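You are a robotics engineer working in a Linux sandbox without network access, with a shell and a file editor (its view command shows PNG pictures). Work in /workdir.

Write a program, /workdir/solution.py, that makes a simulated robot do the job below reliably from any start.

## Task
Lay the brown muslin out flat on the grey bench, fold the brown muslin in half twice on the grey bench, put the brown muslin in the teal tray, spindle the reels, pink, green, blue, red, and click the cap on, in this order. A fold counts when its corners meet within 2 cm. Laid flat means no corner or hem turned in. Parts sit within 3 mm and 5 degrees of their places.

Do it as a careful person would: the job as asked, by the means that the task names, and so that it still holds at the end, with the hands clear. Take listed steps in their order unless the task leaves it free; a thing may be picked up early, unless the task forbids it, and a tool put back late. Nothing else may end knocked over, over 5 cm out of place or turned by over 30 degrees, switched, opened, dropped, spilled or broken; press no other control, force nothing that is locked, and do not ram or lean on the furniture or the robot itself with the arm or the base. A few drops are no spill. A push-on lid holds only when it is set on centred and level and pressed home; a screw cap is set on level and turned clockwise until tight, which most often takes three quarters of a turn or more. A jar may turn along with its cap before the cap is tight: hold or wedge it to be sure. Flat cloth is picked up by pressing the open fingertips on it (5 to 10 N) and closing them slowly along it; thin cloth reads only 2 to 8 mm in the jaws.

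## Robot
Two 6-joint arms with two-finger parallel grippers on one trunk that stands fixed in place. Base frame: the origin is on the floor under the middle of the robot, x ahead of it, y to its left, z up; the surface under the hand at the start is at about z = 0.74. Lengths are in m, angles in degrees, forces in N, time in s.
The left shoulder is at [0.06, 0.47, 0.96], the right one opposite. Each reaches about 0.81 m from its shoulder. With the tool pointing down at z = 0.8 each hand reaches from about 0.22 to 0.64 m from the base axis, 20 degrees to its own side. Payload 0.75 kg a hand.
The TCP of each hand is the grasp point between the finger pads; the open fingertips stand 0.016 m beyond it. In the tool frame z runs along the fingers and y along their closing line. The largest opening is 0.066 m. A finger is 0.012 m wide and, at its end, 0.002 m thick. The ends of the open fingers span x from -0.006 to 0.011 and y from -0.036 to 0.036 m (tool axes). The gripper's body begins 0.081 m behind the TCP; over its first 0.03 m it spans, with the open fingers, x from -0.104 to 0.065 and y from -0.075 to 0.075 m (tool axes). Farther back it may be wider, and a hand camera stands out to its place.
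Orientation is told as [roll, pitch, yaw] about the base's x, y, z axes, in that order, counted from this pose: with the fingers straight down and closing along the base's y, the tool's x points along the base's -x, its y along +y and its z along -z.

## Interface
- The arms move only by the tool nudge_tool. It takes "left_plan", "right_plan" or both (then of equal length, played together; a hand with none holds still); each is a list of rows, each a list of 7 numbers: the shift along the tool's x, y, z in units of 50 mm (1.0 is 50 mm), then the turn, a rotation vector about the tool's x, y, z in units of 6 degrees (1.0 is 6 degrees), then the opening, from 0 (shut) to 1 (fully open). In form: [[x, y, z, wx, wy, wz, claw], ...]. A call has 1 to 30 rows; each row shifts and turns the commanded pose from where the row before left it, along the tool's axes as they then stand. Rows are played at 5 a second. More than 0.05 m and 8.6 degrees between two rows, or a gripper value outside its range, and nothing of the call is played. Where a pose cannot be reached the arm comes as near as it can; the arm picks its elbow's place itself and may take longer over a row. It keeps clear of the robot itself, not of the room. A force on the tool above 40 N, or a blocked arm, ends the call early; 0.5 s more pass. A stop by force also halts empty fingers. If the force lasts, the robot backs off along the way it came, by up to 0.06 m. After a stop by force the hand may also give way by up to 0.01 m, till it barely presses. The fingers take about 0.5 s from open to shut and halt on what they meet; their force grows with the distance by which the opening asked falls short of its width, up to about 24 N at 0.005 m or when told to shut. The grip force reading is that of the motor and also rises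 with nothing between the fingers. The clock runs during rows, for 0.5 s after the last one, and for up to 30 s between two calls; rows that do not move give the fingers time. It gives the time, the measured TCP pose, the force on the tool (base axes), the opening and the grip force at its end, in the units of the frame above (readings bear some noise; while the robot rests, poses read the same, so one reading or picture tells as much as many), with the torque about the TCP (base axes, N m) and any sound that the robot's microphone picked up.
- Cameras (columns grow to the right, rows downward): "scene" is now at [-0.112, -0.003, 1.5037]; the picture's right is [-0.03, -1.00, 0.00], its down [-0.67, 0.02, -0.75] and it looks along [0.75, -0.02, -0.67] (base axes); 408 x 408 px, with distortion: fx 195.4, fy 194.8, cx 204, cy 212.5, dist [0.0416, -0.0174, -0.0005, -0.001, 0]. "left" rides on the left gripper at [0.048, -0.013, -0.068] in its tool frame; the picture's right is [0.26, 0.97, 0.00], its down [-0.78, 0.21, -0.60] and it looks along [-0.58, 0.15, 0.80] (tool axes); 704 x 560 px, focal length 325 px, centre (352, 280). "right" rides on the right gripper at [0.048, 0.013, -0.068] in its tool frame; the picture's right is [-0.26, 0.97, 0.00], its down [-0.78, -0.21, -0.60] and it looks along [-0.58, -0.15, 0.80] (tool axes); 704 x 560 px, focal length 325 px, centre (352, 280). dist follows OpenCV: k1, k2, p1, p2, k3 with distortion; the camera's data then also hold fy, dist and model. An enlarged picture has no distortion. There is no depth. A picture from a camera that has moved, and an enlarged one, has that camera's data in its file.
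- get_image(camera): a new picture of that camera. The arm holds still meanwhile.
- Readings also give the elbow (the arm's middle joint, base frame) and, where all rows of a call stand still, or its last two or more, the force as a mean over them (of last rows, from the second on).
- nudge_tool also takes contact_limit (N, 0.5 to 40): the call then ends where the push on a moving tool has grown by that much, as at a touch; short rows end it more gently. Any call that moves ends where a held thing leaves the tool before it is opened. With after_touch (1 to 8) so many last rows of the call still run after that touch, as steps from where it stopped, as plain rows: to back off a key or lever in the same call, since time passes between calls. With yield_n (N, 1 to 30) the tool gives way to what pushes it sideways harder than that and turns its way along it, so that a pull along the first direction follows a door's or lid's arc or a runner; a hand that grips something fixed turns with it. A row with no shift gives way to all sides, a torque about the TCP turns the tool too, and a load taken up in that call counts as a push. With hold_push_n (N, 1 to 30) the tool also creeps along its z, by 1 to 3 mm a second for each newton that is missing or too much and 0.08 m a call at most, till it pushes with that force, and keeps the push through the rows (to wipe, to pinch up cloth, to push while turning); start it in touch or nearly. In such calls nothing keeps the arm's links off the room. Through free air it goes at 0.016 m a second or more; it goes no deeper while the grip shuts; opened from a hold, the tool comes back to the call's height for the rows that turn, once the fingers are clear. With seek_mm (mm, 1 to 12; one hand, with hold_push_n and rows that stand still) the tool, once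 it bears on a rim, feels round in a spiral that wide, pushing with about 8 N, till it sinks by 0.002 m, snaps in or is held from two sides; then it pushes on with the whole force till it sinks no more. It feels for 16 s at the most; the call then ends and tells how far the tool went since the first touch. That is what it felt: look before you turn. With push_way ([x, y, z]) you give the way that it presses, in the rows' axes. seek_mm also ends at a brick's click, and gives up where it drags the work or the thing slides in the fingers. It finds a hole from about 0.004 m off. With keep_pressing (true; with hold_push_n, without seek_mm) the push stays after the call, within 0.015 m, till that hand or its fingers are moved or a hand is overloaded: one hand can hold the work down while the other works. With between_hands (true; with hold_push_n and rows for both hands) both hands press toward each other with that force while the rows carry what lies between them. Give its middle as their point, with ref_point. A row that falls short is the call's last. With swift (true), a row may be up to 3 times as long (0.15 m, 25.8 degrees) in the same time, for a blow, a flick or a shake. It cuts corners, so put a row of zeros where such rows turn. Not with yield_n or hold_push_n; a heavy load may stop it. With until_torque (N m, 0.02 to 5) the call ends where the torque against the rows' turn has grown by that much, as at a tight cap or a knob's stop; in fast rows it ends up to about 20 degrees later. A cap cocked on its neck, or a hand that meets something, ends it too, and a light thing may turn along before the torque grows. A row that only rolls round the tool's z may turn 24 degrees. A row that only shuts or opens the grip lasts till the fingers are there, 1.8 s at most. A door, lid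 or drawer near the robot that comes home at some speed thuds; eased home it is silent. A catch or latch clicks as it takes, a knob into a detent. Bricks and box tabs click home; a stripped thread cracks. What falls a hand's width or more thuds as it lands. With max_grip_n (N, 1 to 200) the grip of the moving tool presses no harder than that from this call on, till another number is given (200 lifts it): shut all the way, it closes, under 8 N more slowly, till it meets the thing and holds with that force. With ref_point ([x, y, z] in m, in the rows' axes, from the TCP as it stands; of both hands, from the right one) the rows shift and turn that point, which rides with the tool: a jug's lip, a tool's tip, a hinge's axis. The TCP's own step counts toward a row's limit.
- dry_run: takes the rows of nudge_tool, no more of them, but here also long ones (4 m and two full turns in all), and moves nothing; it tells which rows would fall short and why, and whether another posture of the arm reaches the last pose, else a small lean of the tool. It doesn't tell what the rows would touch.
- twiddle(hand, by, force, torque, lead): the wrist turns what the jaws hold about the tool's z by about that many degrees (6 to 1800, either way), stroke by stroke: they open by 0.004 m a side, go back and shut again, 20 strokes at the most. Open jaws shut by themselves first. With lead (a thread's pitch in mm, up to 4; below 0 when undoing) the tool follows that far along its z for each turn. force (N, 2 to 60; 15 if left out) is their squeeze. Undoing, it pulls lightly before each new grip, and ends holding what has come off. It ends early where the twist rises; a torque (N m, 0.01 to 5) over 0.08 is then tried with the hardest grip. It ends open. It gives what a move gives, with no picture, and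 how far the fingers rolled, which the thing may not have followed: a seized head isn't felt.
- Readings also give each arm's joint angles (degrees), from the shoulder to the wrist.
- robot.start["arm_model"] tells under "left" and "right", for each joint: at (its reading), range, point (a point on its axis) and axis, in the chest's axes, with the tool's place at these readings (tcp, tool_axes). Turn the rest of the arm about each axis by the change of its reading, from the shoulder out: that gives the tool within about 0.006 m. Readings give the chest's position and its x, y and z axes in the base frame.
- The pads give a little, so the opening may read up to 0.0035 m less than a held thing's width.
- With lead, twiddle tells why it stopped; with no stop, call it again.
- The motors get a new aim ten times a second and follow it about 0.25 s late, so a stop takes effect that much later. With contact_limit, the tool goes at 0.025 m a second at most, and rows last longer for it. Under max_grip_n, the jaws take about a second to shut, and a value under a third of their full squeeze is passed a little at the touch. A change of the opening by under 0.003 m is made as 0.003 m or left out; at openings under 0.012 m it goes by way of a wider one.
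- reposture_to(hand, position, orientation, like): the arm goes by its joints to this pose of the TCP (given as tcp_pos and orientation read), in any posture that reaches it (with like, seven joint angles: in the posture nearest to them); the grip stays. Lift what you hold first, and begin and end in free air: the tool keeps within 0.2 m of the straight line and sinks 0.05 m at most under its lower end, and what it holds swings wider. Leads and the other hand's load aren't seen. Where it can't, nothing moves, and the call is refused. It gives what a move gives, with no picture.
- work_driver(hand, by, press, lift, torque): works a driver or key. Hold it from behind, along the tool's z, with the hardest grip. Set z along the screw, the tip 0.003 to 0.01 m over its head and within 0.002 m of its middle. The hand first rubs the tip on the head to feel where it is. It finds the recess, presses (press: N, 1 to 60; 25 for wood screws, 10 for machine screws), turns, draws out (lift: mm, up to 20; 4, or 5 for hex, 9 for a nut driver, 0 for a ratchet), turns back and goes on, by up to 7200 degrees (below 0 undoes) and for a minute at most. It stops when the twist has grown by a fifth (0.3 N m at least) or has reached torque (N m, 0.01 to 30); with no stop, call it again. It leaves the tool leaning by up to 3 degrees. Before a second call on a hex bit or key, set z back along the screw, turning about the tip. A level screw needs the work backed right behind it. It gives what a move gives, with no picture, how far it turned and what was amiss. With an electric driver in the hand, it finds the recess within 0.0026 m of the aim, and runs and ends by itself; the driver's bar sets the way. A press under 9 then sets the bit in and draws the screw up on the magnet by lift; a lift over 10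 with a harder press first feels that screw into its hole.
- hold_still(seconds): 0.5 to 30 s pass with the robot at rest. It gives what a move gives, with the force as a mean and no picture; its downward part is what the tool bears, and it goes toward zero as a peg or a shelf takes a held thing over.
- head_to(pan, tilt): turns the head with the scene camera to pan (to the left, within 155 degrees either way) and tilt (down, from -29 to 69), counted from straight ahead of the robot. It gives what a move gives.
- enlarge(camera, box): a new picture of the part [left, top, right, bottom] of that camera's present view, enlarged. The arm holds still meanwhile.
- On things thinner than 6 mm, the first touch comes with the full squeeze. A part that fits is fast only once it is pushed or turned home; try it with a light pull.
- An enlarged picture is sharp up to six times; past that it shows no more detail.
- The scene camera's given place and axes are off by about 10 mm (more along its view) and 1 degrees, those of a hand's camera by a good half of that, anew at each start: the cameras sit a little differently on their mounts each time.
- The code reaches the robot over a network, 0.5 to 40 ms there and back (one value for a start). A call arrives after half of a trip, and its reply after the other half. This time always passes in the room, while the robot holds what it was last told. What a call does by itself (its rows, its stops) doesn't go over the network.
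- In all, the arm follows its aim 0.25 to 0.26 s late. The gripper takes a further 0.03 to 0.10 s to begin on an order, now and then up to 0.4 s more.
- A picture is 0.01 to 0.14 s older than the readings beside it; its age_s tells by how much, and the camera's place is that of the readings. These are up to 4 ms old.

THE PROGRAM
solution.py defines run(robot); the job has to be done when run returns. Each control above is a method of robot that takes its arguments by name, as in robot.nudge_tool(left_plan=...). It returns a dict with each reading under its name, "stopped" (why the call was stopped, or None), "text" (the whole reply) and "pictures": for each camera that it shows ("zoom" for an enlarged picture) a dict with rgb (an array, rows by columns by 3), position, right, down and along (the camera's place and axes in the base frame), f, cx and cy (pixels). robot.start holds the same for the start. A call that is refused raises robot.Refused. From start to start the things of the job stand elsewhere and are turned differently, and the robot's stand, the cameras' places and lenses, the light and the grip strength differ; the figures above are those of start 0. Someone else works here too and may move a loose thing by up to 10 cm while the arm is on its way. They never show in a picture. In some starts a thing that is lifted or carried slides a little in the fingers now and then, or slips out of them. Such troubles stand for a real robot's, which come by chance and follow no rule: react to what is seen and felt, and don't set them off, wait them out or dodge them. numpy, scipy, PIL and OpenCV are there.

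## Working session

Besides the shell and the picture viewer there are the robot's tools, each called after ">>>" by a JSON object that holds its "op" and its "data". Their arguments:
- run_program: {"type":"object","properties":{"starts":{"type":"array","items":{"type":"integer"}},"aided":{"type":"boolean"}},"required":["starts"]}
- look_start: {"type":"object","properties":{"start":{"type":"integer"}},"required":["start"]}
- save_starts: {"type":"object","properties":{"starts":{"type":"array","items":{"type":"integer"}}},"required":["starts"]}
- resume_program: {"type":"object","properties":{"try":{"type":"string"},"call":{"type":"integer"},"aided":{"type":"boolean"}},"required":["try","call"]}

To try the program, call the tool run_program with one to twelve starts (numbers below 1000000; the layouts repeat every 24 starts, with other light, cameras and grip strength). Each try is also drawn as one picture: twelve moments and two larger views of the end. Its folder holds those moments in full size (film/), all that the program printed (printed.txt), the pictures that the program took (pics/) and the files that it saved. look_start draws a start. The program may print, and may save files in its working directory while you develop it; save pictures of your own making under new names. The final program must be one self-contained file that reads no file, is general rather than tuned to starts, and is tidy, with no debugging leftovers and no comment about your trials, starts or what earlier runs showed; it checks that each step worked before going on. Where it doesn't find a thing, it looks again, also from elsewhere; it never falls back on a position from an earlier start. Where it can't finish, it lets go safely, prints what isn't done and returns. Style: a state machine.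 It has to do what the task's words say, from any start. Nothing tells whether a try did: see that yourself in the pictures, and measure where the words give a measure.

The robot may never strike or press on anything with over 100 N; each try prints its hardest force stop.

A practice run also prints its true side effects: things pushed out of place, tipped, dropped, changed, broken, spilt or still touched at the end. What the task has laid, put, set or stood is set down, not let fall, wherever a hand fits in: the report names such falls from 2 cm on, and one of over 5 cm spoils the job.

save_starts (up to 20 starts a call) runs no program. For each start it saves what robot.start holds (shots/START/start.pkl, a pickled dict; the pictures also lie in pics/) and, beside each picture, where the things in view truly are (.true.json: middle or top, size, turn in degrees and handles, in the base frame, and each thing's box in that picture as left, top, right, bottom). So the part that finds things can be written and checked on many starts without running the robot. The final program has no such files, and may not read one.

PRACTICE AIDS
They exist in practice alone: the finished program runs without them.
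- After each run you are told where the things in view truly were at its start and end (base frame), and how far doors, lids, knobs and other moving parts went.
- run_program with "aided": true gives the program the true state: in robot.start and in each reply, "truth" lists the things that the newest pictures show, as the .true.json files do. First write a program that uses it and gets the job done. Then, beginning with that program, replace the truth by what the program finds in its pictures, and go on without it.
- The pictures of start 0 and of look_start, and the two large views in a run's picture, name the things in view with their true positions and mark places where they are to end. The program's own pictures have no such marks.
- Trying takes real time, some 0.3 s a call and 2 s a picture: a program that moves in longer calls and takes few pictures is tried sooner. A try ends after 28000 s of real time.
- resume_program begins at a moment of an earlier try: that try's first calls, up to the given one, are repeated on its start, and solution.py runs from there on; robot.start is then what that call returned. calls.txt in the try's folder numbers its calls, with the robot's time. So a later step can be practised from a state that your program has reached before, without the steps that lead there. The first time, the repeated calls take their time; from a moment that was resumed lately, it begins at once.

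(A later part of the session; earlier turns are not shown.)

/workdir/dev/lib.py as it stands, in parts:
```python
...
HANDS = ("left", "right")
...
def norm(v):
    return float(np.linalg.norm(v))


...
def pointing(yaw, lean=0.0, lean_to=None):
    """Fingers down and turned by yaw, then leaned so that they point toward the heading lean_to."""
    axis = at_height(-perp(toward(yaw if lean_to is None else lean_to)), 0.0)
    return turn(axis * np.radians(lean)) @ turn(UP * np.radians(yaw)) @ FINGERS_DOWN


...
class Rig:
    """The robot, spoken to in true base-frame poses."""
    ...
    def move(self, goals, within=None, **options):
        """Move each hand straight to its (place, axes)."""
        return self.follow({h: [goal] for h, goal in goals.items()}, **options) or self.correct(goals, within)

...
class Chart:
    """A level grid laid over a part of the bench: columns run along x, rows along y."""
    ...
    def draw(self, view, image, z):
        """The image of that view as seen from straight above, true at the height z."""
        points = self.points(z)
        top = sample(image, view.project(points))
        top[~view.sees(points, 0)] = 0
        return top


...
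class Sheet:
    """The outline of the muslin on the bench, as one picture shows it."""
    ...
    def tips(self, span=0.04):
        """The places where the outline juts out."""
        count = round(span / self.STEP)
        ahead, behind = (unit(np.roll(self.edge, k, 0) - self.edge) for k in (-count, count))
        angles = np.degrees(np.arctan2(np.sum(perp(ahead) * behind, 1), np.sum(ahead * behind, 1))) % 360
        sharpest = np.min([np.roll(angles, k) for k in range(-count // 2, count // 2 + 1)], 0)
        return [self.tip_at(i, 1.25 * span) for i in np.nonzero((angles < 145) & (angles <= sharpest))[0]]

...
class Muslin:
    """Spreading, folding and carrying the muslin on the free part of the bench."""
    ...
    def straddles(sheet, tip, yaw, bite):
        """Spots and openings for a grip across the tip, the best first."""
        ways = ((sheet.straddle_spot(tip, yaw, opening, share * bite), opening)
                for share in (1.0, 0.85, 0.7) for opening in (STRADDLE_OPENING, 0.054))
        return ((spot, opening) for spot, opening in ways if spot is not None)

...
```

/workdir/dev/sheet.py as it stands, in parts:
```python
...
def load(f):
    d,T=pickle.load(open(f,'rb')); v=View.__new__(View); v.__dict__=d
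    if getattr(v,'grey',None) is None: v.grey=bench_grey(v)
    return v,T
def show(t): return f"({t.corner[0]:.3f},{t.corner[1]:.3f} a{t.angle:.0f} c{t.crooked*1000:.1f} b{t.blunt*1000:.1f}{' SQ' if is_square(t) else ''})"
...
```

```bash
cd /workdir && cat src/c_vision.py
```

```text
# ---------------------------------------------------------------- seeing

# Hue range (degrees), saturation range and least brightness, relative to the grey of the bench.
COLOURS = {"pink": (-28, -1, 0.17, 0.45, 0.55), "red": (-4, 14, 0.46, 0.85, 0.3), "green": (72, 125, 0.15, 0.6, 0.3),
           "blue": (204, 232, 0.19, 0.6, 0.3), "teal": (165, 203, 0.13, 0.75, 0.15), "brown": (19, 42, 0.27, 0.85, 0.1),
           "board": (-60, 24, 0.035, 0.17, 0.5)}


def sample(image, uv):
    """Bilinear values of the image at the pixels."""
    uv = np.asarray(uv, np.float32)
    flat = uv.reshape(len(uv), -1, 2)
    values = cv2.remap(image, flat[..., 0], flat[..., 1], cv2.INTER_LINEAR, borderMode=cv2.BORDER_REPLICATE)
    return values.reshape(uv.shape[:-1] + image.shape[2:])


def bench_grey(view):
    """The colour that the grey bench has in this picture."""
    grid = np.stack(np.meshgrid(np.arange(0.3, 0.9, 0.01), np.arange(-0.6, 0.5, 0.01)), -1).reshape(-1, 2)
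    points = at_height(grid, BENCH_Z)
    colours = sample(view.rgb, view.project(points[view.sees(points)])[:, None])[:, 0].astype(float)
    low, high = np.percentile(colours.min(1), [55, 90])
    return np.median(colours[(colours.min(1) >= low) & (colours.min(1) <= high)], 0)


def hsv_of(rgb, grey):
    return cv2.cvtColor(cv2.GaussianBlur(rgb.astype(np.float32), (0, 0), 0.7) / np.float32(grey), cv2.COLOR_RGB2HSV)


def colour_mask(hsv, name):
    low, high, pale, rich, dark = COLOURS[name]
    return (((hsv[..., 0] - low) % 360 <= high - low) & (hsv[..., 1] >= pale) & (hsv[..., 1] <= rich)
            & (hsv[..., 2] >= dark)).astype(np.uint8)


def disc(radius):
    return cv2.getStructuringElement(cv2.MORPH_ELLIPSE, (2 * radius + 1,) * 2)


def opened(mask, radius):
    return cv2.morphologyEx(mask, cv2.MORPH_OPEN, disc(radius))


def closed(mask, radius):
    return cv2.morphologyEx(mask, cv2.MORPH_CLOSE, disc(radius))


def blobs(mask, least=1):
    """The connected parts of a mask as (mask, area, centre), largest first."""
    count, labels, stats, centres = cv2.connectedComponentsWithStats(mask)
    order = sorted(range(1, count), key=lambda k: -stats[k, cv2.CC_STAT_AREA])[:12]
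    return [((labels == k).astype(np.uint8), stats[k, cv2.CC_STAT_AREA], centres[k])
            for k in order if stats[k, cv2.CC_STAT_AREA] >= least]


def outline(mask):
    return max(cv2.findContours(mask, cv2.RETR_EXTERNAL, cv2.CHAIN_APPROX_NONE)[0], key=len)[:, 0]


def filled(mask, contour):
    return cv2.fillPoly(np.zeros_like(mask), [np.round(contour).astype(np.int32)], 1)


def find_edges(view, points, tangents, reach, hidden=None, image=None, falling=None):
    """Look across the projected model edges for the nearest strong step in colour.

    Where falling is set, only a step down toward the tangent's right (seen from above) counts.
    Gives the pixels found, the unit normals there, and which of the points found one."""
    image = np.log(view.rgb.astype(np.float32) + 15) if image is None else image[..., None]
    uv = view.project(points)
    along = unit(view.project(points + 0.001 * tangents) - uv)
    normal = perp(along)
    steps = np.arange(-reach - 1, reach + 1.01, 0.5)
    line = uv[:, None] + steps[None, :, None] * normal[:, None]
    profile = sum(sample(image, line + k * along[:, None]) for k in range(-2, 3)) / 5
    profile = (profile[:, :-2] + 2 * profile[:, 1:-1] + profile[:, 2:]) / 4
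    change = profile[:, 2:] - profile[:, :-2]
    strength = np.linalg.norm(change, axis=-1)
    steps = steps[2:-2]
    peaks = np.zeros_like(strength, bool)
    peaks[:, 1:-1] = (strength[:, 1:-1] >= strength[:, :-2]) & (strength[:, 1:-1] > strength[:, 2:])
    if falling is not None:
        peaks &= (change.sum(-1) < 0) | ~falling[:, None]
    best = np.clip(np.argmax(peaks * np.sqrt(strength) * np.exp(-0.7 * (steps / reach) ** 2), 1), 1, len(steps) - 2)
    before, peak, after = (strength[np.arange(len(uv)), best + k] for k in (-1, 0, 1))
    shift = steps[best] + 0.5 * np.clip((before - after) / np.minimum(2 * (before - 2 * peak + after), -1e-9), -1, 1)
    pixels = uv + shift[:, None] * normal
    found = view.sees(points, 4) & (peak > 0.035) & peaks.any(1)
    if hidden is not None:
        found &= sample(hidden, pixels[:, None] + [[-3], [0], [3]] * normal[:, None]).max(1) == 0
    return pixels, normal, found


def faces(view, points, tangents):
    """Whether the camera stands on the outer side of these edges, which run anticlockwise."""
    return np.sum((points - view.place)[:, :2] * perp(tangents[:, :2]), 1) > 0


def tealness(view):
    levels = np.log(view.rgb.astype(np.float32) + 15)
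    return 2 * (levels[..., 1] + levels[..., 2]) - 4 * levels[..., 0]


def polygon_edges(corners, z, count, inset=0.012):
    """Points along the sides of a level polygon, and the sides' directions there."""
    points, tangents = [], []
    for a, b in zip(corners, np.roll(corners, -1, 0)):
        way = unit(b - a)
        points.append(np.linspace(a + inset * way, b - inset * way, count))
        tangents.append(np.tile(way, (count, 1)))
    return at_height(np.concatenate(points), z), at_height(np.concatenate(tangents), 0.0)


def circle_edges(centre, normal, radius, count):
    angles = np.linspace(0, 2 * np.pi, count, endpoint=False)
    spokes = at_height(np.stack([np.cos(angles), np.sin(angles)], -1), 0.0) @ turn_onto(UP, normal).T
    return centre + radius * spokes, np.cross(normal, spokes)


class Chart:
    """A level grid laid over a part of the bench: columns run along x, rows along y."""

    def __init__(self, low, high, cell):
        self.low, self.cell = np.asarray(low, float), cell
        self.shape = tuple(np.ceil((np.asarray(high) - self.low) / cell).astype(int)[::-1] + 1)

    def to_bench(self, cells):
        return self.low + np.asarray(cells, float) * self.cell

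    def to_cells(self, xy):
        return (np.asarray(xy, float)[..., :2] - self.low) / self.cell

    def points(self, z):
        return at_height(self.to_bench(np.stack(np.meshgrid(*map(np.arange, self.shape[::-1])), -1)), z)

    def draw(self, view, image, z):
        """The image of that view as seen from straight above, true at the height z."""
        points = self.points(z)
        top = sample(image, view.project(points))
        top[~view.sees(points, 0)] = 0
        return top


def best_rectangle(chart, score, size, yaws, allowed=True):
    """Middle and yaw of the rectangle of that size that gathers the most score inside and the least around it."""
    best, half = (-np.inf, None), int(np.ceil((norm(size) / 2 + 0.03) / chart.cell))
    for yaw in yaws:
        inside, around = (cv2.fillPoly(np.zeros((2 * half + 1,) * 2, np.float32), [np.round(
            rectangle((half, half), (size + grow) / chart.cell, yaw)).astype(np.int32)], 1) for grow in (0, 0.03))
        fit = np.where(allowed, cv2.filter2D(np.float32(score), -1, 2 * inside - around, borderType=0), -np.inf)
        if fit.max() > best[0]:
            best = fit.max(), np.r_[chart.to_bench(np.unravel_index(fit.argmax(), fit.shape)[::-1]), yaw]
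    return best[1]


def guess_tray(view):
    """Middle and yaw of the tray, roughly."""
    chart = Chart((0.15, -0.2), (0.9, 0.8), 0.004)
    hsv = chart.draw(view, hsv_of(view.rgb, bench_grey(view)), BENCH_Z + TRAY_HEIGHT)
    teal = colour_mask(hsv, "teal")
    if teal.sum() * chart.cell ** 2 < 0.15 * TRAY_SIZE ** 2:
        raise Trouble("the tray is not in sight")
    grey = (hsv[..., 2] > 0.6) & (hsv[..., 1] < 0.1)
    return best_rectangle(chart, teal - 1.0 * grey, np.full(2, TRAY_SIZE), np.arange(-45, 45, 2.0))


def tray_edges(tray):
    return polygon_edges(rectangle(tray[:2], np.full(2, TRAY_SIZE), tray[2]), BENCH_Z + TRAY_HEIGHT, 10, 0.025)


def find_reel_hole(view, hsv, name, near=None, within=None):
    """The pixel of the hole in the top of the reel of that colour, or None."""
    for mask, area, centre in blobs(closed(opened(colour_mask(hsv, name), 1), 1), 30):
        spot = view.on_level(centre, BOARD_Z + REEL_HEIGHT) if near is None else near
        if view.ray(centre)[2] > -0.1 and near is None:
            continue
        radius = REEL_RADIUS[name] * view.focal[0] / view.depth(spot)
        if not 0.3 < area / (np.pi * radius ** 2) < 2.6 or (near is None and not on_bench(spot)):
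            continue
        if near is not None and norm(view.project(near) - centre) > within * radius / REEL_RADIUS[name]:
            continue
        body = cv2.erode(filled(mask, outline(mask)), disc(1))
        face = np.percentile(hsv[..., 2][mask > 0], 70)
        for hole, size, middle in blobs(body & (hsv[..., 2] < 0.55 * face), 3):
            ring = (cv2.dilate(hole, disc(max(3, int(radius / 5)))) > 0) & (cv2.dilate(hole, disc(2)) == 0)
            if 0.005 < size / (np.pi * radius ** 2) < 0.1 and np.mean(hsv[..., 2][ring] > 0.75 * face) > 0.9:
                rows, columns = np.nonzero(cv2.dilate(hole, disc(2)))
                weight = np.clip(0.85 - hsv[rows, columns, 2] / face, 0, 0.35)
                return np.array([columns @ weight, rows @ weight]) / weight.sum()
    return None


def guess_reels(view):
    """Where the reels lie, roughly, by their colours."""
    hsv, places = hsv_of(view.rgb, bench_grey(view)), {}
    for name, radius in REEL_RADIUS.items():
        for _, area, centre in blobs(closed(opened(colour_mask(hsv, name), 1), 1), 12):
            spot = view.on_level(centre, BOARD_Z + REEL_HEIGHT / 2)
            if on_bench(spot) and 0.3 < area / (np.pi * (radius * view.focal[0] / view.depth(spot)) ** 2) < 2.6:
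                places.setdefault(name, spot)
    return places


def on_bench(point):
    """Whether a point lies on the part of the bench where the things of the job can be."""
    return 0.18 < point[0] < 0.85 and -0.65 < point[1] < 0.65


def guess_spindle(view, board):
    """Where the spindle stands, roughly: its foot is the dark disc on the board."""
    chart = Chart(board[:2] - 0.22, board[:2] + 0.22, 0.002)
    hsv = chart.draw(view, hsv_of(view.rgb, bench_grey(view)), BOARD_Z + 0.008)
    on_board = filled(np.zeros(chart.shape, np.uint8), chart.to_cells(rectangle(board[:2], BOARD_SIZE, board[2])))
    dark = ((hsv[..., 2] < 0.5) & (hsv[..., 1] < 0.25)).astype(np.float32) * on_board
    foot = disc(round(SPINDLE_FOOT_RADIUS / chart.cell)).astype(np.float32)
    fit = cv2.filter2D(dark, -1, foot / foot.sum(), borderType=0)
    if fit.max() < 0.3:
        raise Trouble("the spindle is not in sight")
    return chart.to_bench(np.unravel_index(fit.argmax(), fit.shape)[::-1])


def fit_line(points):
    """A point on the line through the points, and its direction from the first toward the last."""
    way = np.linalg.svd(points - points.mean(0), full_matrices=False)[2][0]
    return points.mean(0), way * np.sign(way @ (points[-1] - points[0]))


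def meeting_point(first, second):
    (a, u), (b, v) = first, second
    return a + u * ((b - a) @ perp(v)) / (u @ perp(v) + 1e-9)


Tip = namedtuple("Tip", "index point inward angle crooked blunt corner")


class Sheet:
    """The outline of the muslin on the bench, as one picture shows it."""

    STEP = 0.002

    def __init__(self, view, chart, near, least):
        self.view, self.chart = view, chart
        hsv = chart.draw(view, hsv_of(view.rgb, view.grey), BENCH_Z + 0.002)
        parts = blobs(closed(opened(colour_mask(hsv, "brown"), 1), 2), least / chart.cell ** 2)
        parts = [part for part in parts if np.median(hsv[..., 1][part[0] > 0]) < 0.64]
        if not parts:
            raise Trouble("the muslin is not in sight")
        mask = min(parts, key=lambda part: norm(chart.to_bench(part[2]) - near[:2]) / np.sqrt(part[1]))[0]
        self.mask = filled(mask, outline(mask))
        self.share = self.mask.sum() * (chart.cell / CLOTH_SIDE) ** 2
        self.middle = chart.to_bench(np.argwhere(self.mask).mean(0)[::-1])
        self.depth = cv2.distanceTransform(np.pad(self.mask, 1), cv2.DIST_L2, 5) * chart.cell
        edge = chart.to_bench(outline(self.mask)[::-1])
        edge = sum(np.roll(edge, k, 0) for k in (-1, 0, 1)) / 3
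        run = np.r_[0, np.cumsum(np.linalg.norm(np.diff(edge, axis=0), axis=1))]
        self.edge = np.stack([np.interp(np.arange(0, run[-1], self.STEP), run, edge[:, k]) for k in (0, 1)], -1)

    def inside(self, points):
        """How far inside the outline the points lie; 0 outside."""
        return sample(self.depth, self.chart.to_cells(points).reshape(len(points), -1, 2) + 1).reshape(points.shape[:-1])

    def arc(self, first, last):
        """The outline between two of its points, anticlockwise."""
        return self.edge[np.arange(first, first + (last - first) % len(self.edge) + 1) % len(self.edge)]

    def tip_at(self, index, span=0.05):
        """The shape of the outline round one of its points; blunt is how far it falls short of a sharp corner."""
        count = round(span / self.STEP)
        sides = self.arc(index + count // 5, index + count), self.arc(index - count, index - count // 5)[::-1]
        lines = [fit_line(side) for side in sides]
        corner = meeting_point(*lines)
        crooked = max(np.abs((side - point) @ perp(way)).max() for side, (point, way) in zip(sides, lines))
        inward = unit(perp(lines[0][1] - lines[1][1]))
        return Tip(index, self.edge[index], inward, (heading(lines[1][1]) - heading(lines[0][1])) % 360, crooked,
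                   np.linalg.norm(self.edge - corner, axis=1).min(), corner)

    def tip_toward(self, degrees):
        return self.tip_at(int(np.argmax(self.edge @ toward(degrees))))

    def tips(self, span=0.04):
        """The places where the outline juts out."""
        count = round(span / self.STEP)
        ahead, behind = (unit(np.roll(self.edge, k, 0) - self.edge) for k in (-count, count))
        angles = np.degrees(np.arctan2(np.sum(perp(ahead) * behind, 1), np.sum(ahead * behind, 1))) % 360
        sharpest = np.min([np.roll(angles, k) for k in range(-count // 2, count // 2 + 1)], 0)
        return [self.tip_at(i, 1.25 * span) for i in np.nonzero((angles < 145) & (angles <= sharpest))[0]]

    def corners(self):
        """The near right, far right, far left and near left corner of a roughly rectangular outline."""
        yaw = wrap(cv2.minAreaRect(np.float32(self.edge))[2], 90)
        return [self.tip_toward(yaw + way) for way in (-135, -45, 45, 135)]

    def pinch_spot(self, target, yaw, opening, margin=0.005):
        """The spot nearest to the target where both open fingertips stand on the cloth, or None."""
        spots = target + np.stack(np.meshgrid(*[np.arange(-0.08, 0.08, 0.002)] * 2), -1).reshape(-1, 2)
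        pads = [a * FINGERTIP_HALF_WIDTH * toward(yaw) + b * (opening / 2 + 0.001) * perp(toward(yaw))
                for a in (1, -1) for b in (1, 0, -1)]
        spots = spots[np.min([self.inside(spots + pad) for pad in pads], 0) >= margin]
        return spots[np.argmin(np.linalg.norm(spots - target, axis=1))] if len(spots) else None

    def straddle_spot(self, tip, yaw, opening, bite):
        """The spot where the open fingertips stand on the bench with a tip between them, or None.

        bite is how far a square corner would stick out beyond the fingers."""
        inward = toward(yaw) * np.sign(toward(yaw) @ tip.inward)
        along, across = np.arange(-0.012, 0.05, 0.001), np.arange(-0.042, 0.042, 0.001)
        cloth = self.inside(tip.point + along[:, None, None] * inward + across[:, None] * perp(inward)) > self.chart.cell / 2
        row = int(np.searchsorted(np.cumsum(cloth.sum(1)) * 1e-6, bite ** 2))
        if not 12 < row < 46:
            return None
        taken, band = across[cloth[row]], across[cloth[row - 6:row + 7].any(0)]
        spare = (opening - np.ptp(band)) / 2 - 0.003
        if spare < 0:
            return None
        middle = (band[0] + band[-1]) / 2
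        return tip.point + along[row] * inward + np.clip(taken.mean(), middle - spare / 2, middle + spare / 2) * perp(inward)


def corner_doubt(tip):
    """Near 0 for a tip that looks like a square corner lying flat."""
    return min(abs(tip.angle - 90) / 25, 2.0) + min(tip.crooked / 0.004, 1.5) + min(tip.blunt / 0.008, 1.5)


def is_square(tip):
    return abs(tip.angle - 90) < 17 and tip.crooked < 0.004 and tip.blunt < 0.008
```

```bash
cd /workdir && cat src/d_calibration.py dev/debug.py dev/run0.py dev/run1.py dev/t6.py show m build.py
```

```text
# ---------------------------------------------------------------- finding the true poses of arms and cameras

# Where each hand looks from: the thing, the fingertips' place from it, the yaw and the lean.
SURVEY_VIEWS = {
    "right": (("reels", -0.04, -0.04, 0.2, 10, 0), ("reels", 0.03, -0.08, 0.2, 55, 5), ("reels", 0.1, -0.02, 0.2, 100, 0),
              ("reels", -0.03, 0.02, 0.16, -10, 0), ("reels", -0.07, 0.13, 0.2, -50, 5), ("reels", 0.06, 0.16, 0.17, -70, 5),
              ("reels", 0.0, 0.25, 0.2, -75, 15), ("tray", -0.08, -0.22, 0.2, 60, 15), ("reels", -0.05, 0.08, 0.27, 0, 20)),
    "left": (("tray", -0.1, 0.15, 0.2, -45, 5), ("tray", 0.04, 0.19, 0.18, -100, 5), ("tray", -0.12, 0.0, 0.2, 5, 0),
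             ("tray", -0.1, -0.15, 0.17, 45, 10), ("tray", 0.03, -0.2, 0.17, 75, 0), ("reels", 0.04, 0.24, 0.17, -100, 0),
             ("reels", -0.08, 0.17, 0.15, -55, 5), ("reels", -0.1, 0.13, 0.18, -10, 0), ("tray", -0.06, 0.03, 0.28, -30, 25))}


def finger_edges(opening, count):
    """Points on the outline of both fingers in the tool frame, and the outline's directions there."""
    points, tangents = [], []
    for side in (1, -1):
        for (a, b), (first, last) in zip(FINGER_EDGES, ((0.12, 0.7), (0.3, 0.7), (0.15, 1.0))):
            line = a + np.linspace(first, last, count)[:, None] * (b - a) + [0, opening / 2, 0]
            points.append(line * [1, side, 1])
            tangents.append(np.tile(unit(b - a) * [1, side, 1], (count, 1)))
    return np.concatenate(points), np.concatenate(tangents)


class Survey:
    """Fits the errors of both arms and all cameras to pictures of the reels, the board and the bench's edges."""

    def __init__(self, rig):
        self.rig = rig
        self.shots = []
        self.fingers = {}
        self.holes = {}
        self.board = None       # x, y, yaw
        self.tray = None        # x, y, yaw
        self.bench = None       # front and right edge as distances from the origin, and yaw

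    def take_pictures(self):
        """The scene camera finds the reels and the tray; then each hand looks at them from all sides."""
        rig = self.rig
        self.add("scene", rig.scene_view(at_height([[0.25, -0.55], [0.25, 0.55], [0.9, 0.0]], BENCH_Z)))
        reels = guess_reels(self.shots[0]["view"])
        if len(reels) < 3:
            raise Trouble("the reels are not in sight")
        middle = {"reels": np.mean(list(reels.values()), 0) + UP * REEL_HEIGHT / 2,
                  "tray": at_height(guess_tray(self.shots[0]["view"]), BENCH_Z + TRAY_HEIGHT)}
        self.add("scene", rig.scene_view(middle["reels"] + [0.04, 0.0, 0.0], 0.2))
        self.add("scene", rig.scene_view(middle["tray"], 0.2))
        for hand, views in SURVEY_VIEWS.items():
            for thing, dx, dy, dz, yaw, lean in views:
                tip = middle[thing] + [dx, dy, dz - FINGERTIP[2]]
                axes = rig.arms[hand].leaned_to_reach(tip, pointing(yaw, lean))
                if axes is not None:
                    rig.move({hand: tip_pose(tip, axes)})
                    self.add(hand, rig.look(hand))
            rig.move({hand: PARKED[hand]})

    def add(self, camera, view):
        shot = {"camera": camera, "view": view, "hidden": None, "holes": {}}
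        if camera != "scene":
            shot["pose"] = read_pose(self.rig.reading, camera)
            shot["joints"] = self.rig.arms[camera].joints(*shot["pose"])[:2]
        hsv = hsv_of(view.rgb, bench_grey(view))
        for name in REEL_RADIUS:
            pixel = find_reel_hole(view, hsv, name, self.holes.get(name), 0.09)
            if pixel is not None:
                shot["holes"][name] = pixel
                self.holes.setdefault(name, view.on_level(pixel, BOARD_Z + REEL_HEIGHT))
        self.shots.append(shot)

    def measure_fingers(self, hand):
        """The fingers are what stays dark in all pictures of a hand; their outline shows how the camera sits."""
        arm, shots = self.rig.arms[hand], [s for s in self.shots if s["camera"] == hand]
        rgb = np.max([s["view"].rgb for s in shots], 0)
        grey = rgb.mean(2)
        dark = opened((grey < 0.5 * np.percentile(grey, 75)).astype(np.uint8), 1)
        for shot in shots:
            shot["hidden"] = cv2.dilate(dark, disc(3))
        view = shots[0]["view"].moved(*arm.mount)
        view.rgb = rgb
        points, tangents = finger_edges(self.rig.opening(hand), 8)
        tips = []
        for side, (mask, _, _) in zip((-1, 1), sorted(blobs(dark)[:2], key=lambda blob: blob[2][0])):
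            edge = outline(mask)
            tips.append(edge[np.argmin(edge @ [1.2 * side, 1.0])])
        corners = (FINGER_EDGES[1, 0] + [0, self.rig.opening(hand) / 2, 0]) * [[1, -1, 1], [1, 1, 1]]
        spread = arm.ERROR_SPREAD[11:]

        def mounted(x):
            return view.moved(*arm.camera_mount(np.r_[np.zeros(11), x]))

        x = least_squares(lambda x: np.r_[(mounted(x).project(corners) - tips).ravel(), x / spread],
                          np.zeros(6), x_scale=spread).x
        for reach in (8, 4, 2):
            pixels, normals, found = find_edges(mounted(x), points, tangents, reach)
            x = least_squares(lambda x: np.r_[np.sum((mounted(x).project(points) - pixels) * normals, 1)[found] / 0.4,
                                              x / spread], x, x_scale=spread, loss="soft_l1").x
        arm.errors[11:] = x
        self.fingers[hand] = view, points[found], pixels[found], normals[found]

    def guess_board(self, view):
        chart = Chart((0.15, -0.75), (0.95, 0.85), 0.004)
        hsv = chart.draw(view, hsv_of(view.rgb, bench_grey(view)), BOARD_Z)
        score = (colour_mask(hsv, "board") & (hsv[..., 2] < 0.9)) - 1.5 * ((hsv[..., 2] > 0.88) & (hsv[..., 1] < 0.1))
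        middle = np.mean([p[:2] for p in self.holes.values()], 0)
        near = np.linalg.norm(chart.points(0.0)[..., :2] - middle, axis=-1) < 0.2
        return best_rectangle(chart, score, BOARD_SIZE, np.arange(-90, 90, 3.0), near)

    @staticmethod
    def board_edges(board):
        return polygon_edges(rectangle(board[:2], BOARD_SIZE, board[2]), BOARD_Z, 16)

    @staticmethod
    def bench_edges(bench):
        ahead = toward(bench[2])
        front = bench[0] * ahead + np.linspace(-0.6, 0.6, 49)[:, None] * perp(ahead)
        right = bench[1] * perp(ahead) + np.linspace(0.33, 0.9, 16)[:, None] * ahead
        ways = np.r_[np.tile(perp(ahead), (len(front), 1)), np.tile(ahead, (len(right), 1))]
        return at_height(np.r_[front, right], BENCH_Z), at_height(ways, 0.0)

    def guess_bench(self):
        """The bench ends where its grey ends in the hands' pictures."""
        chart = Chart((0.1, -0.95), (0.9, 0.6), 0.003)
        grey, seen = np.zeros(chart.shape), np.zeros(chart.shape)
        for shot in self.shots:
            if shot["camera"] != "scene":
                view = shot["view"]
                hsv = hsv_of(view.rgb, bench_grey(view))
                shows = chart.draw(view, 1 - shot["hidden"], BENCH_Z)
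                grey += shows * chart.draw(view, ((hsv[..., 1] < 0.13) & (hsv[..., 2] > 0.6)).astype(np.uint8), BENCH_Z)
                seen += shows
        points = chart.points(0.0)[..., :2][seen > 0]
        vote = (grey / np.maximum(seen, 1) - 0.5)[seen > 0]

        def best_edge(way):
            order = np.argsort(-points @ way)
            total = np.where(points[order] @ way < self.board[:2] @ way - 0.08, np.cumsum(vote[order]), -np.inf)
            return total.max(), points[order[total.argmax()]] @ way

        yaw = max(np.arange(-20, 20.1, 0.5), key=lambda yaw: best_edge(toward(yaw))[0])
        front = best_edge(toward(yaw))[1]
        points, vote = (a[points @ toward(yaw) > front] for a in (points, vote))
        self.bench = np.array([front, best_edge(perp(toward(yaw)))[1], yaw])

    def cameras(self, errors):
        """Places and axes of all shots' cameras, given the errors of the arms and of the scene camera."""
        places, axes = np.zeros((len(self.shots), 3)), np.zeros((len(self.shots), 3, 3))
        for camera, (index, place, pose, points, ways) in self.groups.items():
            if camera == "scene":
                places[index], axes[index] = place + errors[camera][:3], turn(errors[camera][3:]) @ pose
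                continue
            arm = self.rig.arms[camera]
            offset, mount = arm.camera_mount(errors[camera])
            rotation, shift = arm.error_motion(points, ways, errors[camera])
            places[index] = (rotation @ (place + pose @ offset)[..., None])[..., 0] + shift
            axes[index] = rotation @ pose @ mount
        return places, axes

    def group_shots(self):
        self.groups = {}
        for camera in HANDS + ("scene",):
            index = [i for i, s in enumerate(self.shots) if s["camera"] == camera]
            shots = [self.shots[i] for i in index]
            if camera == "scene":
                self.groups[camera] = (index, np.array([s["view"].place for s in shots]),
                                       np.array([s["view"].axes for s in shots]), None, None)
            else:
                self.groups[camera] = (index, *(np.array([s[key][k] for s in shots])
                                                for key in ("pose", "joints") for k in (0, 1)))

    def landmarks(self, holes, board, tray, bench):
        return np.concatenate([holes, self.board_edges(board)[0], tray_edges(tray)[0], self.bench_edges(bench)[0]])

    def sightings(self, shot, reaches):
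        """Landmark numbers, pixels and measuring directions in one shot; edges are sought within their reaches."""
        names, view = list(self.holes), shot["view"]
        rows = [([names.index(name)], [uv], [1.5 * way])
                for (name, uv), way in itertools.product(shot["holes"].items(), np.eye(2))]
        first = len(names)
        for thing, (points, tangents) in (("board", self.board_edges(self.board)), ("tray", tray_edges(self.tray)),
                                          ("bench", self.bench_edges(self.bench))):
            if thing in reaches:
                outside = faces(view, points, tangents)
                uv, across, found = find_edges(
                    view, points, tangents, reaches[thing], shot["hidden"], tealness(view) if thing == "tray" else None,
                    {"board": outside, "tray": ~outside, "bench": None}[thing])
                if thing == "tray":
                    found &= ~outside
                if thing == "bench" and shot["camera"] == "scene":
                    found &= np.abs(tangents[:, 0]) > 0.5
                rows.append((first + np.nonzero(found)[0], uv[found], across[found]))
            first += len(points)
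        return [np.concatenate([row[k] for row in rows] or [np.zeros((0,) + (2,) * (k > 0))]) for k in range(3)]

    def adjust(self, scale, reaches):
        """One round of the fit, tolerant of misses beyond scale (pixels); tells each camera's share of close ones."""
        names, rig = list(self.holes), self.rig
        seen = [self.sightings(shot, reaches) for shot in self.shots]
        index = np.repeat(np.arange(len(seen)), [len(s[0]) for s in seen])
        mark, pixel, normal = (np.concatenate(part) for part in zip(*seen))
        focal, centre = (np.array([getattr(s["view"], key) for s in self.shots])[index] for key in ("focal", "centre"))
        parts = [rig.arms["left"].errors, rig.arms["right"].errors, rig.scene_error,
                 np.ravel([self.holes[n] for n in names]), self.board, self.tray, self.bench]
        cuts = np.cumsum([len(p) for p in parts])[:-1]
        start = np.concatenate(parts)
        spread = np.r_[Arm.ERROR_SPREAD, Arm.ERROR_SPREAD, [0.012] * 3, np.radians([1.2] * 3),
                       [0.1, 0.1, 0.003] * len(names), [0.1, 0.1, 20] * 3]
        prior = np.where(np.arange(len(start)) < cuts[2], 0.0, start)
        prior[cuts[2] + 2:cuts[3]:3] = BOARD_Z + REEL_HEIGHT - 0.002

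        def residuals(x):
            left, right, scene, holes, *outlines = np.split(x, cuts)
            errors = {"left": left, "right": right, "scene": scene}
            places, axes = self.cameras(errors)
            marks = self.landmarks(holes.reshape(-1, 3), *outlines)
            local = np.einsum("ni,nij->nj", marks[mark.astype(int)] - places[index], axes[index])
            misses = [np.sum((local[:, :2] / local[:, 2:] * focal + centre - pixel) * normal, 1) / scale]
            for hand, (view, points, uv, across) in self.fingers.items():
                mounted = view.moved(*rig.arms[hand].camera_mount(errors[hand]))
                misses.append(np.sum((mounted.project(points) - uv) * across, 1) / 0.5)
            misses = np.concatenate(misses)
            return np.r_[np.sign(misses) * np.sqrt(np.log1p(misses ** 2)), (x - prior) / spread]

        fit = least_squares(residuals, start, x_scale=spread, max_nfev=12)
        left, right, rig.scene_error, holes, self.board, self.tray, self.bench = np.split(fit.x, cuts)
        rig.arms["left"].errors, rig.arms["right"].errors = left, right
        self.holes = dict(zip(names, holes.reshape(-1, 3)))
        for shot, place, axes in zip(self.shots, *self.cameras({"left": left, "right": right, "scene": rig.scene_error})):
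            shot["view"] = shot["view"].moved(place, axes)
        close = np.abs(fit.fun[:len(index)]) < 1.2
        cameras = np.array([s["camera"] for s in self.shots])[index]
        return {camera: float(close[cameras == camera].sum() / max((cameras == camera).sum(), 100))
                for camera in self.groups}

    def solve(self):
        """Fit everything, from coarse to fine; tells for each camera what share of its measurements agree."""
        for hand in HANDS:
            self.measure_fingers(hand)
        self.group_shots()
        for camera, (index, *_) in self.groups.items():
            self.rig.grey[camera] = np.median([bench_grey(self.shots[i]["view"]) for i in index], 0)
        self.board, self.tray, self.bench = np.zeros((3, 3))
        self.adjust(6.0, {})
        self.board, self.tray = self.guess_board(self.shots[0]["view"]), guess_tray(self.shots[0]["view"])
        self.adjust(4.0, {"tray": 45})
        self.adjust(1.5, {"tray": 20, "board": 10})
        self.adjust(0.8, {"tray": 8, "board": 5})
        self.guess_bench()
        self.adjust(0.6, {"tray": 4, "board": 3, "bench": 6})
        return self.adjust(0.4, {"tray": 3, "board": 2, "bench": 2})
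import time, pickle, traceback, os
_LOG=[None]
def log(*a):
    if _LOG[0] is None: _LOG[0]=open('log.txt','a')
    print(*a,file=_LOG[0],flush=True)
def f3(v,n=3): return np.round(np.asarray(v,float),n).tolist()
TRUTH={}
_call=Rig.call
def _logged(self,control,**k):
    r=_call(self,control,**k); self.ncall=getattr(self,'ncall',0)+1
    for t in r.get('truth') or []: TRUTH[t['name']]=t
    if r.get('stopped'): log('   STOP',self.ncall,r['stopped'][:150])
    return r
Rig.call=_logged
def st(rig,h): return f"[{rig.ncall} t{rig.reading['time_s']}] {h} tip{f3(rig.tip(h),4)} lean{angle_between(rig.pose(h)[1][:,2],-UP):.0f} F{f3(rig.force(h),1)} w{rig.opening(h)}"
import glob as _glob, copy as _copy
def checkpoint(job,name):
    rig=job.rig; robot=rig.robot; rig.robot=None; rig.reading.pop('pictures',None)
    f=open(f'ck_{rig.ncall:04d}_{name}.pkl','wb'); _P(f).dump((dict(job.__dict__),TRUTH)); f.close(); rig.robot=robot
    open('ck.txt','a').write(f"{rig.ncall} {name} {rig.reading['time_s']} {' '.join(map(str,list(rig.reading['left_tcp_pos'])+list(rig.reading['right_tcp_pos'])))}\n")
    log('== checkpoint',rig.ncall,name,rig.reading['time_s'])
class _P(pickle.Pickler):
    def persistent_id(self,o):
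        return o.__name__ if isinstance(o,type) and globals().get(o.__name__) is o and o.__module__==Trouble.__module__ else None
    def reducer_override(self,o):
        t=type(o)
        if t.__module__==Trouble.__module__ and globals().get(t.__name__) is t and not isinstance(o,type):
            import copyreg; return copyreg._reconstructor,(t,object,None),o.__dict__
        return NotImplemented
class _U(pickle.Unpickler):
    def persistent_load(self,n): return globals()[n]
def restore(job,robot):
    s=robot.start
    if s['time_s']<1: return None
    key=np.r_[s['time_s']*0.01,s['left_tcp_pos'],s['right_tcp_pos']]; c=[]
    for f in _glob.glob('/workdir/runs/*_start'+os.getcwd().split('start')[-1].split('_')[0]+'*/ck.txt'):
        for l in open(f):
            w=l.split(); c.append((round(norm(np.array(w[2:],float)*np.r_[0.01,np.ones(6)]-key),4),-int(f.split('/')[-2][:3]),f[:-6]+f'ck_{int(w[0]):04d}_{w[1]}.pkl',w[1]))
    d,_,f,name=min(c); log('restore',f,d)
    state,T=_U(open(f,'rb')).load(); job.__dict__.update(state); TRUTH.update(T); job.rig.robot=robot
    return name
def save(name,view):
    cv2.imwrite(name+'.png',view.rgb[...,::-1]); pickle.dump((view.__dict__,dict(TRUTH)),open(name+'.pkl','wb'))
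def gauge(job,p):
    job=getattr(job,'rig',job)
    B=np.array(TRUTH['small project board']['centre']); p=np.asarray(p,float)
    return (p-B)@turn(UP*np.radians(wrap(job.board[2],180))).T+np.r_[job.board[:2],B[2]]
def tcorners(job): return gauge(job,TRUTH['brown muslin']['own_corners'])
_play=Rig.play
def _checked(self,paths,**k):
    for h,p in paths.items():
        sp=[self.arms[h].spare(a,b) for a,b,_ in p]
        if min(sp)<-1: log('   REACH',h,f3(min(sp),1),f3(p[int(np.argmin(sp))][0]))
    return _play(self,paths,**k)
Rig.play=_checked

def snap(rig,sh):
    name=f's{rig.ncall:03d}'; save(name,sh.view)
    m=TRUTH.get('brown muslin')
    log(name,'share',f3(sh.share,2),*[f"({t.corner[0]:.3f},{t.corner[1]:.3f} a{t.angle:.0f} c{t.crooked*1000:.1f} b{t.blunt*1000:.1f})" for t in sh.corners()])
    if m: log('     true',f3(tcorners(rig)),'open',m['lies_open'],'top',m['top_z'])
def run(robot):
    job=Job.__new__(Job)
    if not restore(job,robot): job.__init__(robot)
    t0=job.rig.reading['time_s']
    while job.state!='done' and not STOP(job,job.rig.reading['time_s']-t0):
        try: job.step()
        except Exception: log(traceback.format_exc()); return
        checkpoint(job,job.state)
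def next_experiment():
    for k in range(1000):
        try: os.close(os.open(f'/workdir/dev/exp/{k}',os.O_CREAT|os.O_EXCL)); return k
        except FileExistsError: pass
def run(robot):
    job=Job.__new__(Job)
    if not restore(job,robot): job.__init__(robot)
    k=next_experiment(); log('experiment',k)
    try: EXPERIMENTS[k%len(EXPERIMENTS)](job)
    except Exception: log(traceback.format_exc())
    checkpoint(job,job.state)
def steps(job,state,n):
    job.state=state
    for _ in range(n):
        job.step(); checkpoint(job,job.state)
        if job.state in('spread','done'): break
def STOP(job,t): return t>260
_restore=restore
def restore(job,robot):
    name=_restore(job,robot)
    if name=='end':
        rig=job.rig; rig.grey={'left':np.array([171,184,181.]),'right':np.array([179,181,174.])}; rig.board=job.board
        rig.grey['scene']=bench_grey(rig.scene)
        job.muslin=Muslin(rig,job.front,job.yr,job.m.posts); job.state='spread'; job.visits=dict.fromkeys(Job.STATES,0)
        job.tray_home=np.r_[job.tray[:2],wrap(job.tray[2],90)]; job.tray=job.tray_aside=np.array([job.front+0.135,job.yr+0.67,0]); del job.m
    return name
#!/bin/bash
# usage: ./show [n back] [pattern] -> log of the run and a montage of its pictures
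cd /workdir; d=$(ls -d runs/*/ | tail -${1:-1} | head -1); echo $d; date +%T; grep -v '^s[0-9]' $d/log.txt | cut -c1-${W:-210}; ./m ${C:-4} ${H:-330} $(ls -tr $d/${2:-s[0-9]*}.png)
#!/bin/bash
# usage: ./m cols height files...  -> view/a.png
python /workdir/dev/mont.py /workdir/view/a.png "$@"
import glob,sys
code=''.join(open(f).read() for f in sorted(glob.glob('/workdir/src/[a-y]_*.py')))
clean=''.join(l for l in code.splitlines(True) if not l.rstrip().endswith('#D'))
open('/workdir/dev/lib.py','w').write(clean)
if len(sys.argv)>1:
    code+='\n\n'+open('/workdir/dev/debug.py').read()+'\n\n'+open('/workdir/dev/run0.py').read()+''.join(open(f).read() for f in sys.argv[1:])
else:
    code=clean+open('/workdir/src/z_run.py').read()
open('/workdir/solution.py','w').write(code)
```

```bash
cd /workdir && ./show; ls runs/062_start14
```

```text
runs/062_start14/
12:57:53
restore /workdir/runs/015_start14/ck_0136_end.pkl 0.0002
experiment 0
     true [[0.302, -0.092, 0.741], [0.651, -0.092, 0.741], [0.637, 0.265, 0.741], [0.292, 0.254, 0.752]] open 0.96 top 0.752
  pressed True [0.305, 0.24] yaw -45 [146 t232.2] left tip[0.3101, 0.2359, 0.7436] lean2 F[-2.1, 1.3, 11.3] w0.0539
  shut [148 t241.7] left tip[0.3076, 0.2384, 0.7521] lean0 F[1.4, -0.8, -3.1] w0.0014
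TROUBLE fold_once the muslin is not where it was seen
== checkpoint 154 spread 249.0
== checkpoint 154 spread 249.0
calls.txt
ck.txt
ck_0154_spread.pkl
film
film.png
g148.pkl
g148.png
h139.pkl
h139.png
h150.pkl
h150.png
log.txt
pics
printed.txt
s137.pkl
s137.png
solution.py
```

View /workdir/view/a.png

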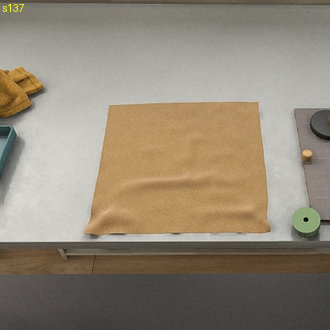

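```bash
cd /workdir && ./m 3 420 runs/062_start14/h139.png runs/062_start14/g148.png runs/062_start14/h150.png; cat dev/sheet.py; cat runs/062_start14/calls.txt | tail -20 | cut -c1-150
```

```text
import sys,pickle; sys.path.insert(0,'/workdir/dev')
from lib import *
def load(f):
    d,T=pickle.load(open(f,'rb')); v=View.__new__(View); v.__dict__=d
    if getattr(v,'grey',None) is None: v.grey=bench_grey(v)
    return v,T
def show(t): return f"({t.corner[0]:.3f},{t.corner[1]:.3f} a{t.angle:.0f} c{t.crooked*1000:.1f} b{t.blunt*1000:.1f}{' SQ' if is_square(t) else ''})"
if __name__=='__main__':
  for k,f in enumerate(sys.argv[1:]):
    v,T=load(f); front=T['small project board']['centre'][0]-0.19
    sh=Sheet(v,Chart((front-0.002,-0.45),(0.95,0.7),0.0015),np.array([0.45,0.05]),0.004); im=sh.chart.draw(v,v.rgb,0.742).copy()
    for u in sh.chart.to_cells(sh.edge): im[int(round(u[1])),int(round(u[0]))]=(0,255,0)
    for t in sh.tips():
        u=sh.chart.to_cells(t.point).astype(int); cv2.circle(im,tuple(u),4,(255,0,0),1)
        p=sh.straddle_spot(t,heading(t.inward),0.064,0.017)
        if p is not None: cv2.line(im,*[tuple(sh.chart.to_cells(p+s*0.032*perp(t.inward)).astype(int)) for s in (1,-1)],(255,0,255),1)
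    for c in T['brown muslin']['own_corners']: cv2.circle(im,tuple(sh.chart.to_cells(np.array(c)).astype(int)),2,(0,0,255),-1)
    a,b=sh.chart.to_cells(np.array([[front,-0.2],[front+0.45,0.45]])).astype(int)
    im=np.ascontiguousarray(im[a[1]:b[1],a[0]:b[0]].transpose(1,0,2)[::-1,::-1,::-1]); cv2.putText(im,f.split('/')[-2][4:]+' '+f.split('/')[-1][:-4],(60,12),0,0.45,(0,0,0))
    cv2.imwrite(f'/tmp/sh{k:02d}.png',im)
    if '-q' not in sys.argv[0]: print(f,round(sh.share,2),*[show(t) for t in sh.corners()]); print('    ',T['brown muslin']['own_corners'])
135 222.7 s nudge_tool
136 222.7 s enlarge
137 222.7 s enlarge
138 225.8 s nudge_tool
139 225.9 s get_image
140 227.1 s nudge_tool
141 227.8 s nudge_tool
142 228.5 s nudge_tool
143 229.2 s nudge_tool
144 229.9 s nudge_tool
145 231.3 s nudge_tool
146 232.2 s nudge_tool
147 240.5 s nudge_tool
148 241.7 s nudge_tool
149 241.7 s get_image
150 241.8 s get_image
151 243.5 s nudge_tool
152 244.7 s nudge_tool
153 246.0 s nudge_tool
154 249.0 s nudge_tool
```

View /workdir/view/a.png

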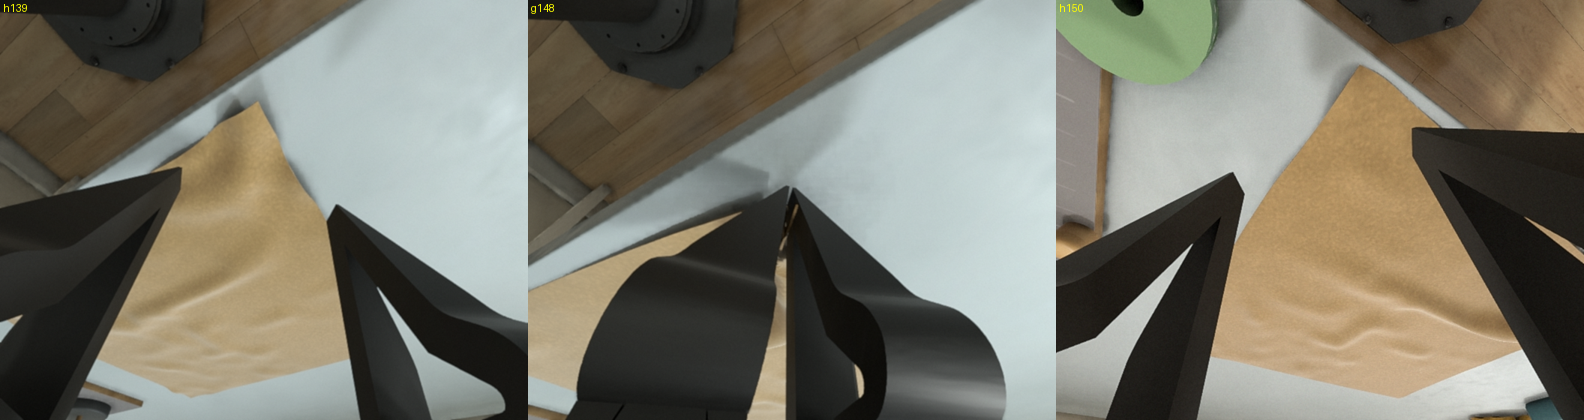

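```bash
cd /workdir && export OMP_NUM_THREADS=1 && cat > /tmp/a1.py <<'E'
import sys; sys.path.insert(0,'/workdir/dev')
from sheet import *
v,T=load('runs/062_start14/h150.pkl'); print(T['brown muslin']['own_corners'])
import pickle
spot=np.array([0.314,-0.08]); front=0.28
sh=Sheet(v,Chart(np.maximum(spot-0.075,[front,-9]),spot+0.075,0.0007),spot,0.0006)
for t in sh.tips(0.024):
    print(show(t),t.point,t.inward)
    for sp,o in Muslin.straddles(sh,t,45,0.018): print(sp,o,sp[0]-o/2*0.707)
im=sh.chart.draw(v,v.rgb,0.742); cv2.imwrite('/tmp/x.png',im[...,::-1])
E
python /tmp/a1.py; python - <<'E'
import pickle
E
grep -n "front" /workdir/runs/014_start14/log.txt | head
```

```text
[[0.287, -0.076, 0.741], [0.641, -0.092, 0.741], [0.638, 0.265, 0.741], [0.301, 0.245, 0.768]]
(0.389,-0.084 a86 c0.3 b0.3 SQ) [ 0.38900166 -0.08329668] [-0.68267123  0.73072566]
(0.389,-0.005 a90 c0.0 b0.8 SQ) [ 0.3892    -0.0053435] [-0.70710678 -0.70710678]
[ 0.37682563 -0.01701076] 0.064 0.3542016313292355
[ 0.37682563 -0.01701076] 0.054 0.35773663132923544
[ 0.37894695 -0.01488944] 0.064 0.35632295167279515
[ 0.37894695 -0.01488944] 0.054 0.3598579516727951
[ 0.38036117 -0.01347523] 0.064 0.35773716523516824
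[ 0.38036117 -0.01347523] 0.054 0.3612721652351682
(0.317,-0.004 a124 c1.2 b0.9) [ 0.31376881 -0.00479786] [ 0.46987303 -0.88273401]
(0.288,-0.032 a118 c5.1 b0.2) [ 0.2877     -0.02356874] [ 0.81296803 -0.58230833]
(0.285,-0.075 a91 c0.4 b2.0 SQ) [ 0.28736211 -0.07474141] [0.73030737 0.6831187 ]
[ 0.29902937 -0.06378125] 0.064 0.27640537046116703
[ 0.2965545  -0.06554902] 0.064 0.27393049672701414
[ 0.2965545  -0.06554902] 0.054 0.2774654967270141
[ 0.29514028 -0.06696323] 0.064 0.27251628316464105
[ 0.29514028 -0.06696323] 0.054 0.276051283164641
```

```bash
cd /workdir && export OMP_NUM_THREADS=1 && grep '^s[0-9]' runs/062_start14/log.txt; python - <<'E'
import sys; sys.path.insert(0,'/workdir/dev')
from sheet import *
for f in ['s137','h139','g148','h150']:
    v,T=load(f'runs/062_start14/{f}.pkl'); print(f,T['brown muslin']['own_corners'],T['small project board']['centre'])
E
grep -n "true\|pressed\|shut" runs/056_start14/log.txt | head -8; grep -n "def hover" -A3 runs/056_start14/solution.py | head -20
```

```text
s137 share 0.98 (0.297,-0.090 a84 c2.0 b4.3) (0.646,-0.088 a95 c0.6 b0.8) (0.633,0.266 a91 c0.6 b2.0) (0.294,0.252 a85 c2.5 b3.9)
s137 [[0.3, -0.093, 0.741], [0.649, -0.093, 0.741], [0.636, 0.264, 0.741], [0.291, 0.253, 0.752]] [0.47, -0.27, 0.744]
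h139 [[0.3, -0.093, 0.741], [0.649, -0.093, 0.741], [0.636, 0.264, 0.741], [0.291, 0.253, 0.752]] [0.47, -0.27, 0.744]
g148 [[0.287, -0.076, 0.741], [0.641, -0.092, 0.741], [0.638, 0.265, 0.741], [0.301, 0.245, 0.768]] [0.47, -0.27, 0.744]
h150 [[0.287, -0.076, 0.741], [0.641, -0.092, 0.741], [0.638, 0.265, 0.741], [0.301, 0.245, 0.768]] [0.47, -0.27, 0.744]
4:     true [[0.302, -0.092, 0.741], [0.651, -0.092, 0.741], [0.637, 0.265, 0.741], [0.292, 0.254, 0.752]] open 0.96 top 0.752
5:  pressed True [0.306, 0.239] yaw -45 [143 t230.0] left tip[0.3041, 0.2389, 0.7429] lean0 F[1.8, -1.8, 4.6] w0.0539
6:  shut [145 t234.9] left tip[0.301, 0.243, 0.7545] lean1 F[0.7, -0.6, -2.5] w0.0014
7:  pressed True [0.306, -0.077] yaw 46 [152 t239.8] right tip[0.3056, -0.0761, 0.7428] lean0 F[-0.6, -1.8, 5.8] w0.0534
8:  shut [154 t245.3] right tip[0.3026, -0.0784, 0.747] lean1 F[-0.4, 2.1, -2.2] w0.0016
10:     true [[0.266, -0.027, 0.944], [0.492, -0.024, 0.742], [0.468, 0.329, 0.741], [0.267, 0.312, 0.948]] open 0.56 top 0.956
13:     true [[0.266, -0.027, 0.944], [0.492, -0.024, 0.742], [0.468, 0.329, 0.741], [0.267, 0.312, 0.948]] open 0.56 top 0.956
15:     true [[0.426, -0.018, 0.765], [0.492, -0.024, 0.741], [0.467, 0.329, 0.741], [0.404, 0.32, 0.769]] open 0.5 top 0.777
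1085:def hover_pose(grip):
1086-    """The pose from which the hand's camera sees the spot of the grip."""
1087-    return bench_pose(grip.spot - 0.04 * grip.axes[:2, 2], grip.axes, 0.05)
1088-
--
1174:    def hover(self, grips):
1175-        travel(self.rig, {h: hover_pose(g) for h, g in grips.items()}, 0.86,
1176-               opening={h: STRADDLE_OPENING for h in grips}, step=0.045)
1177-
```

```bash
cd /workdir && cat > dev/t22.py <<'E'
def run(robot):
    rig=Rig(robot); rec=[]
    def note(tag,rows=None):
        rec.append((tag,rows,{h:(rig.reading[h+'_tcp_pos'],rig.reading[h+'_orientation'],rig.reading[h+'_joint angles'],rig.reading[h+'_contact_force']) for h in HANDS},rig.reading['time_s']))
    _c=rig.call
    def call(control,**k):
        r=_c(control,**k); note(control,k); return r
    rig.call=call; note('start')
    rig.move({'left':(np.array([0.35,0.25,0.9]),pointing(-45)),'right':(np.array([0.44,-0.27,0.92]),pointing(20))})
    def step(d,n=1):
        rig.call('nudge_tool',**{h+'_plan':[[float(x)/n for x in d]+[1.0]]*n for h in HANDS})
    for ax in range(6):
        u=np.eye(6)[ax]*(0.0015/0.05 if ax<3 else 0.4/6)
        for s in [1]*8+[-1]*16+[1]*8: step(u*s)
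    rng=np.random.default_rng(1); at=np.zeros(6)
    for k in range(70):
        size=rng.choice([0.004,0.01,0.03]); d=np.r_[rng.normal(size=3)*size/0.05,rng.normal(size=3)*size*100/6]-at*min(size/0.03,0.7); at+=d
        step(d,1+int(max(norm(d[:3])*0.05/0.02,norm(d[3:])*6/4)))
        if k%10==0: rig.call('hold_still',seconds=1.0)
    pickle.dump((rec,{k:v for k,v in robot.start.items() if k!='pictures'},{h:rig.arms[h].__dict__ for h in HANDS}),open('rec.pkl','wb'))
E
python build.py dev/t22.py
```

```text
(no output)
```

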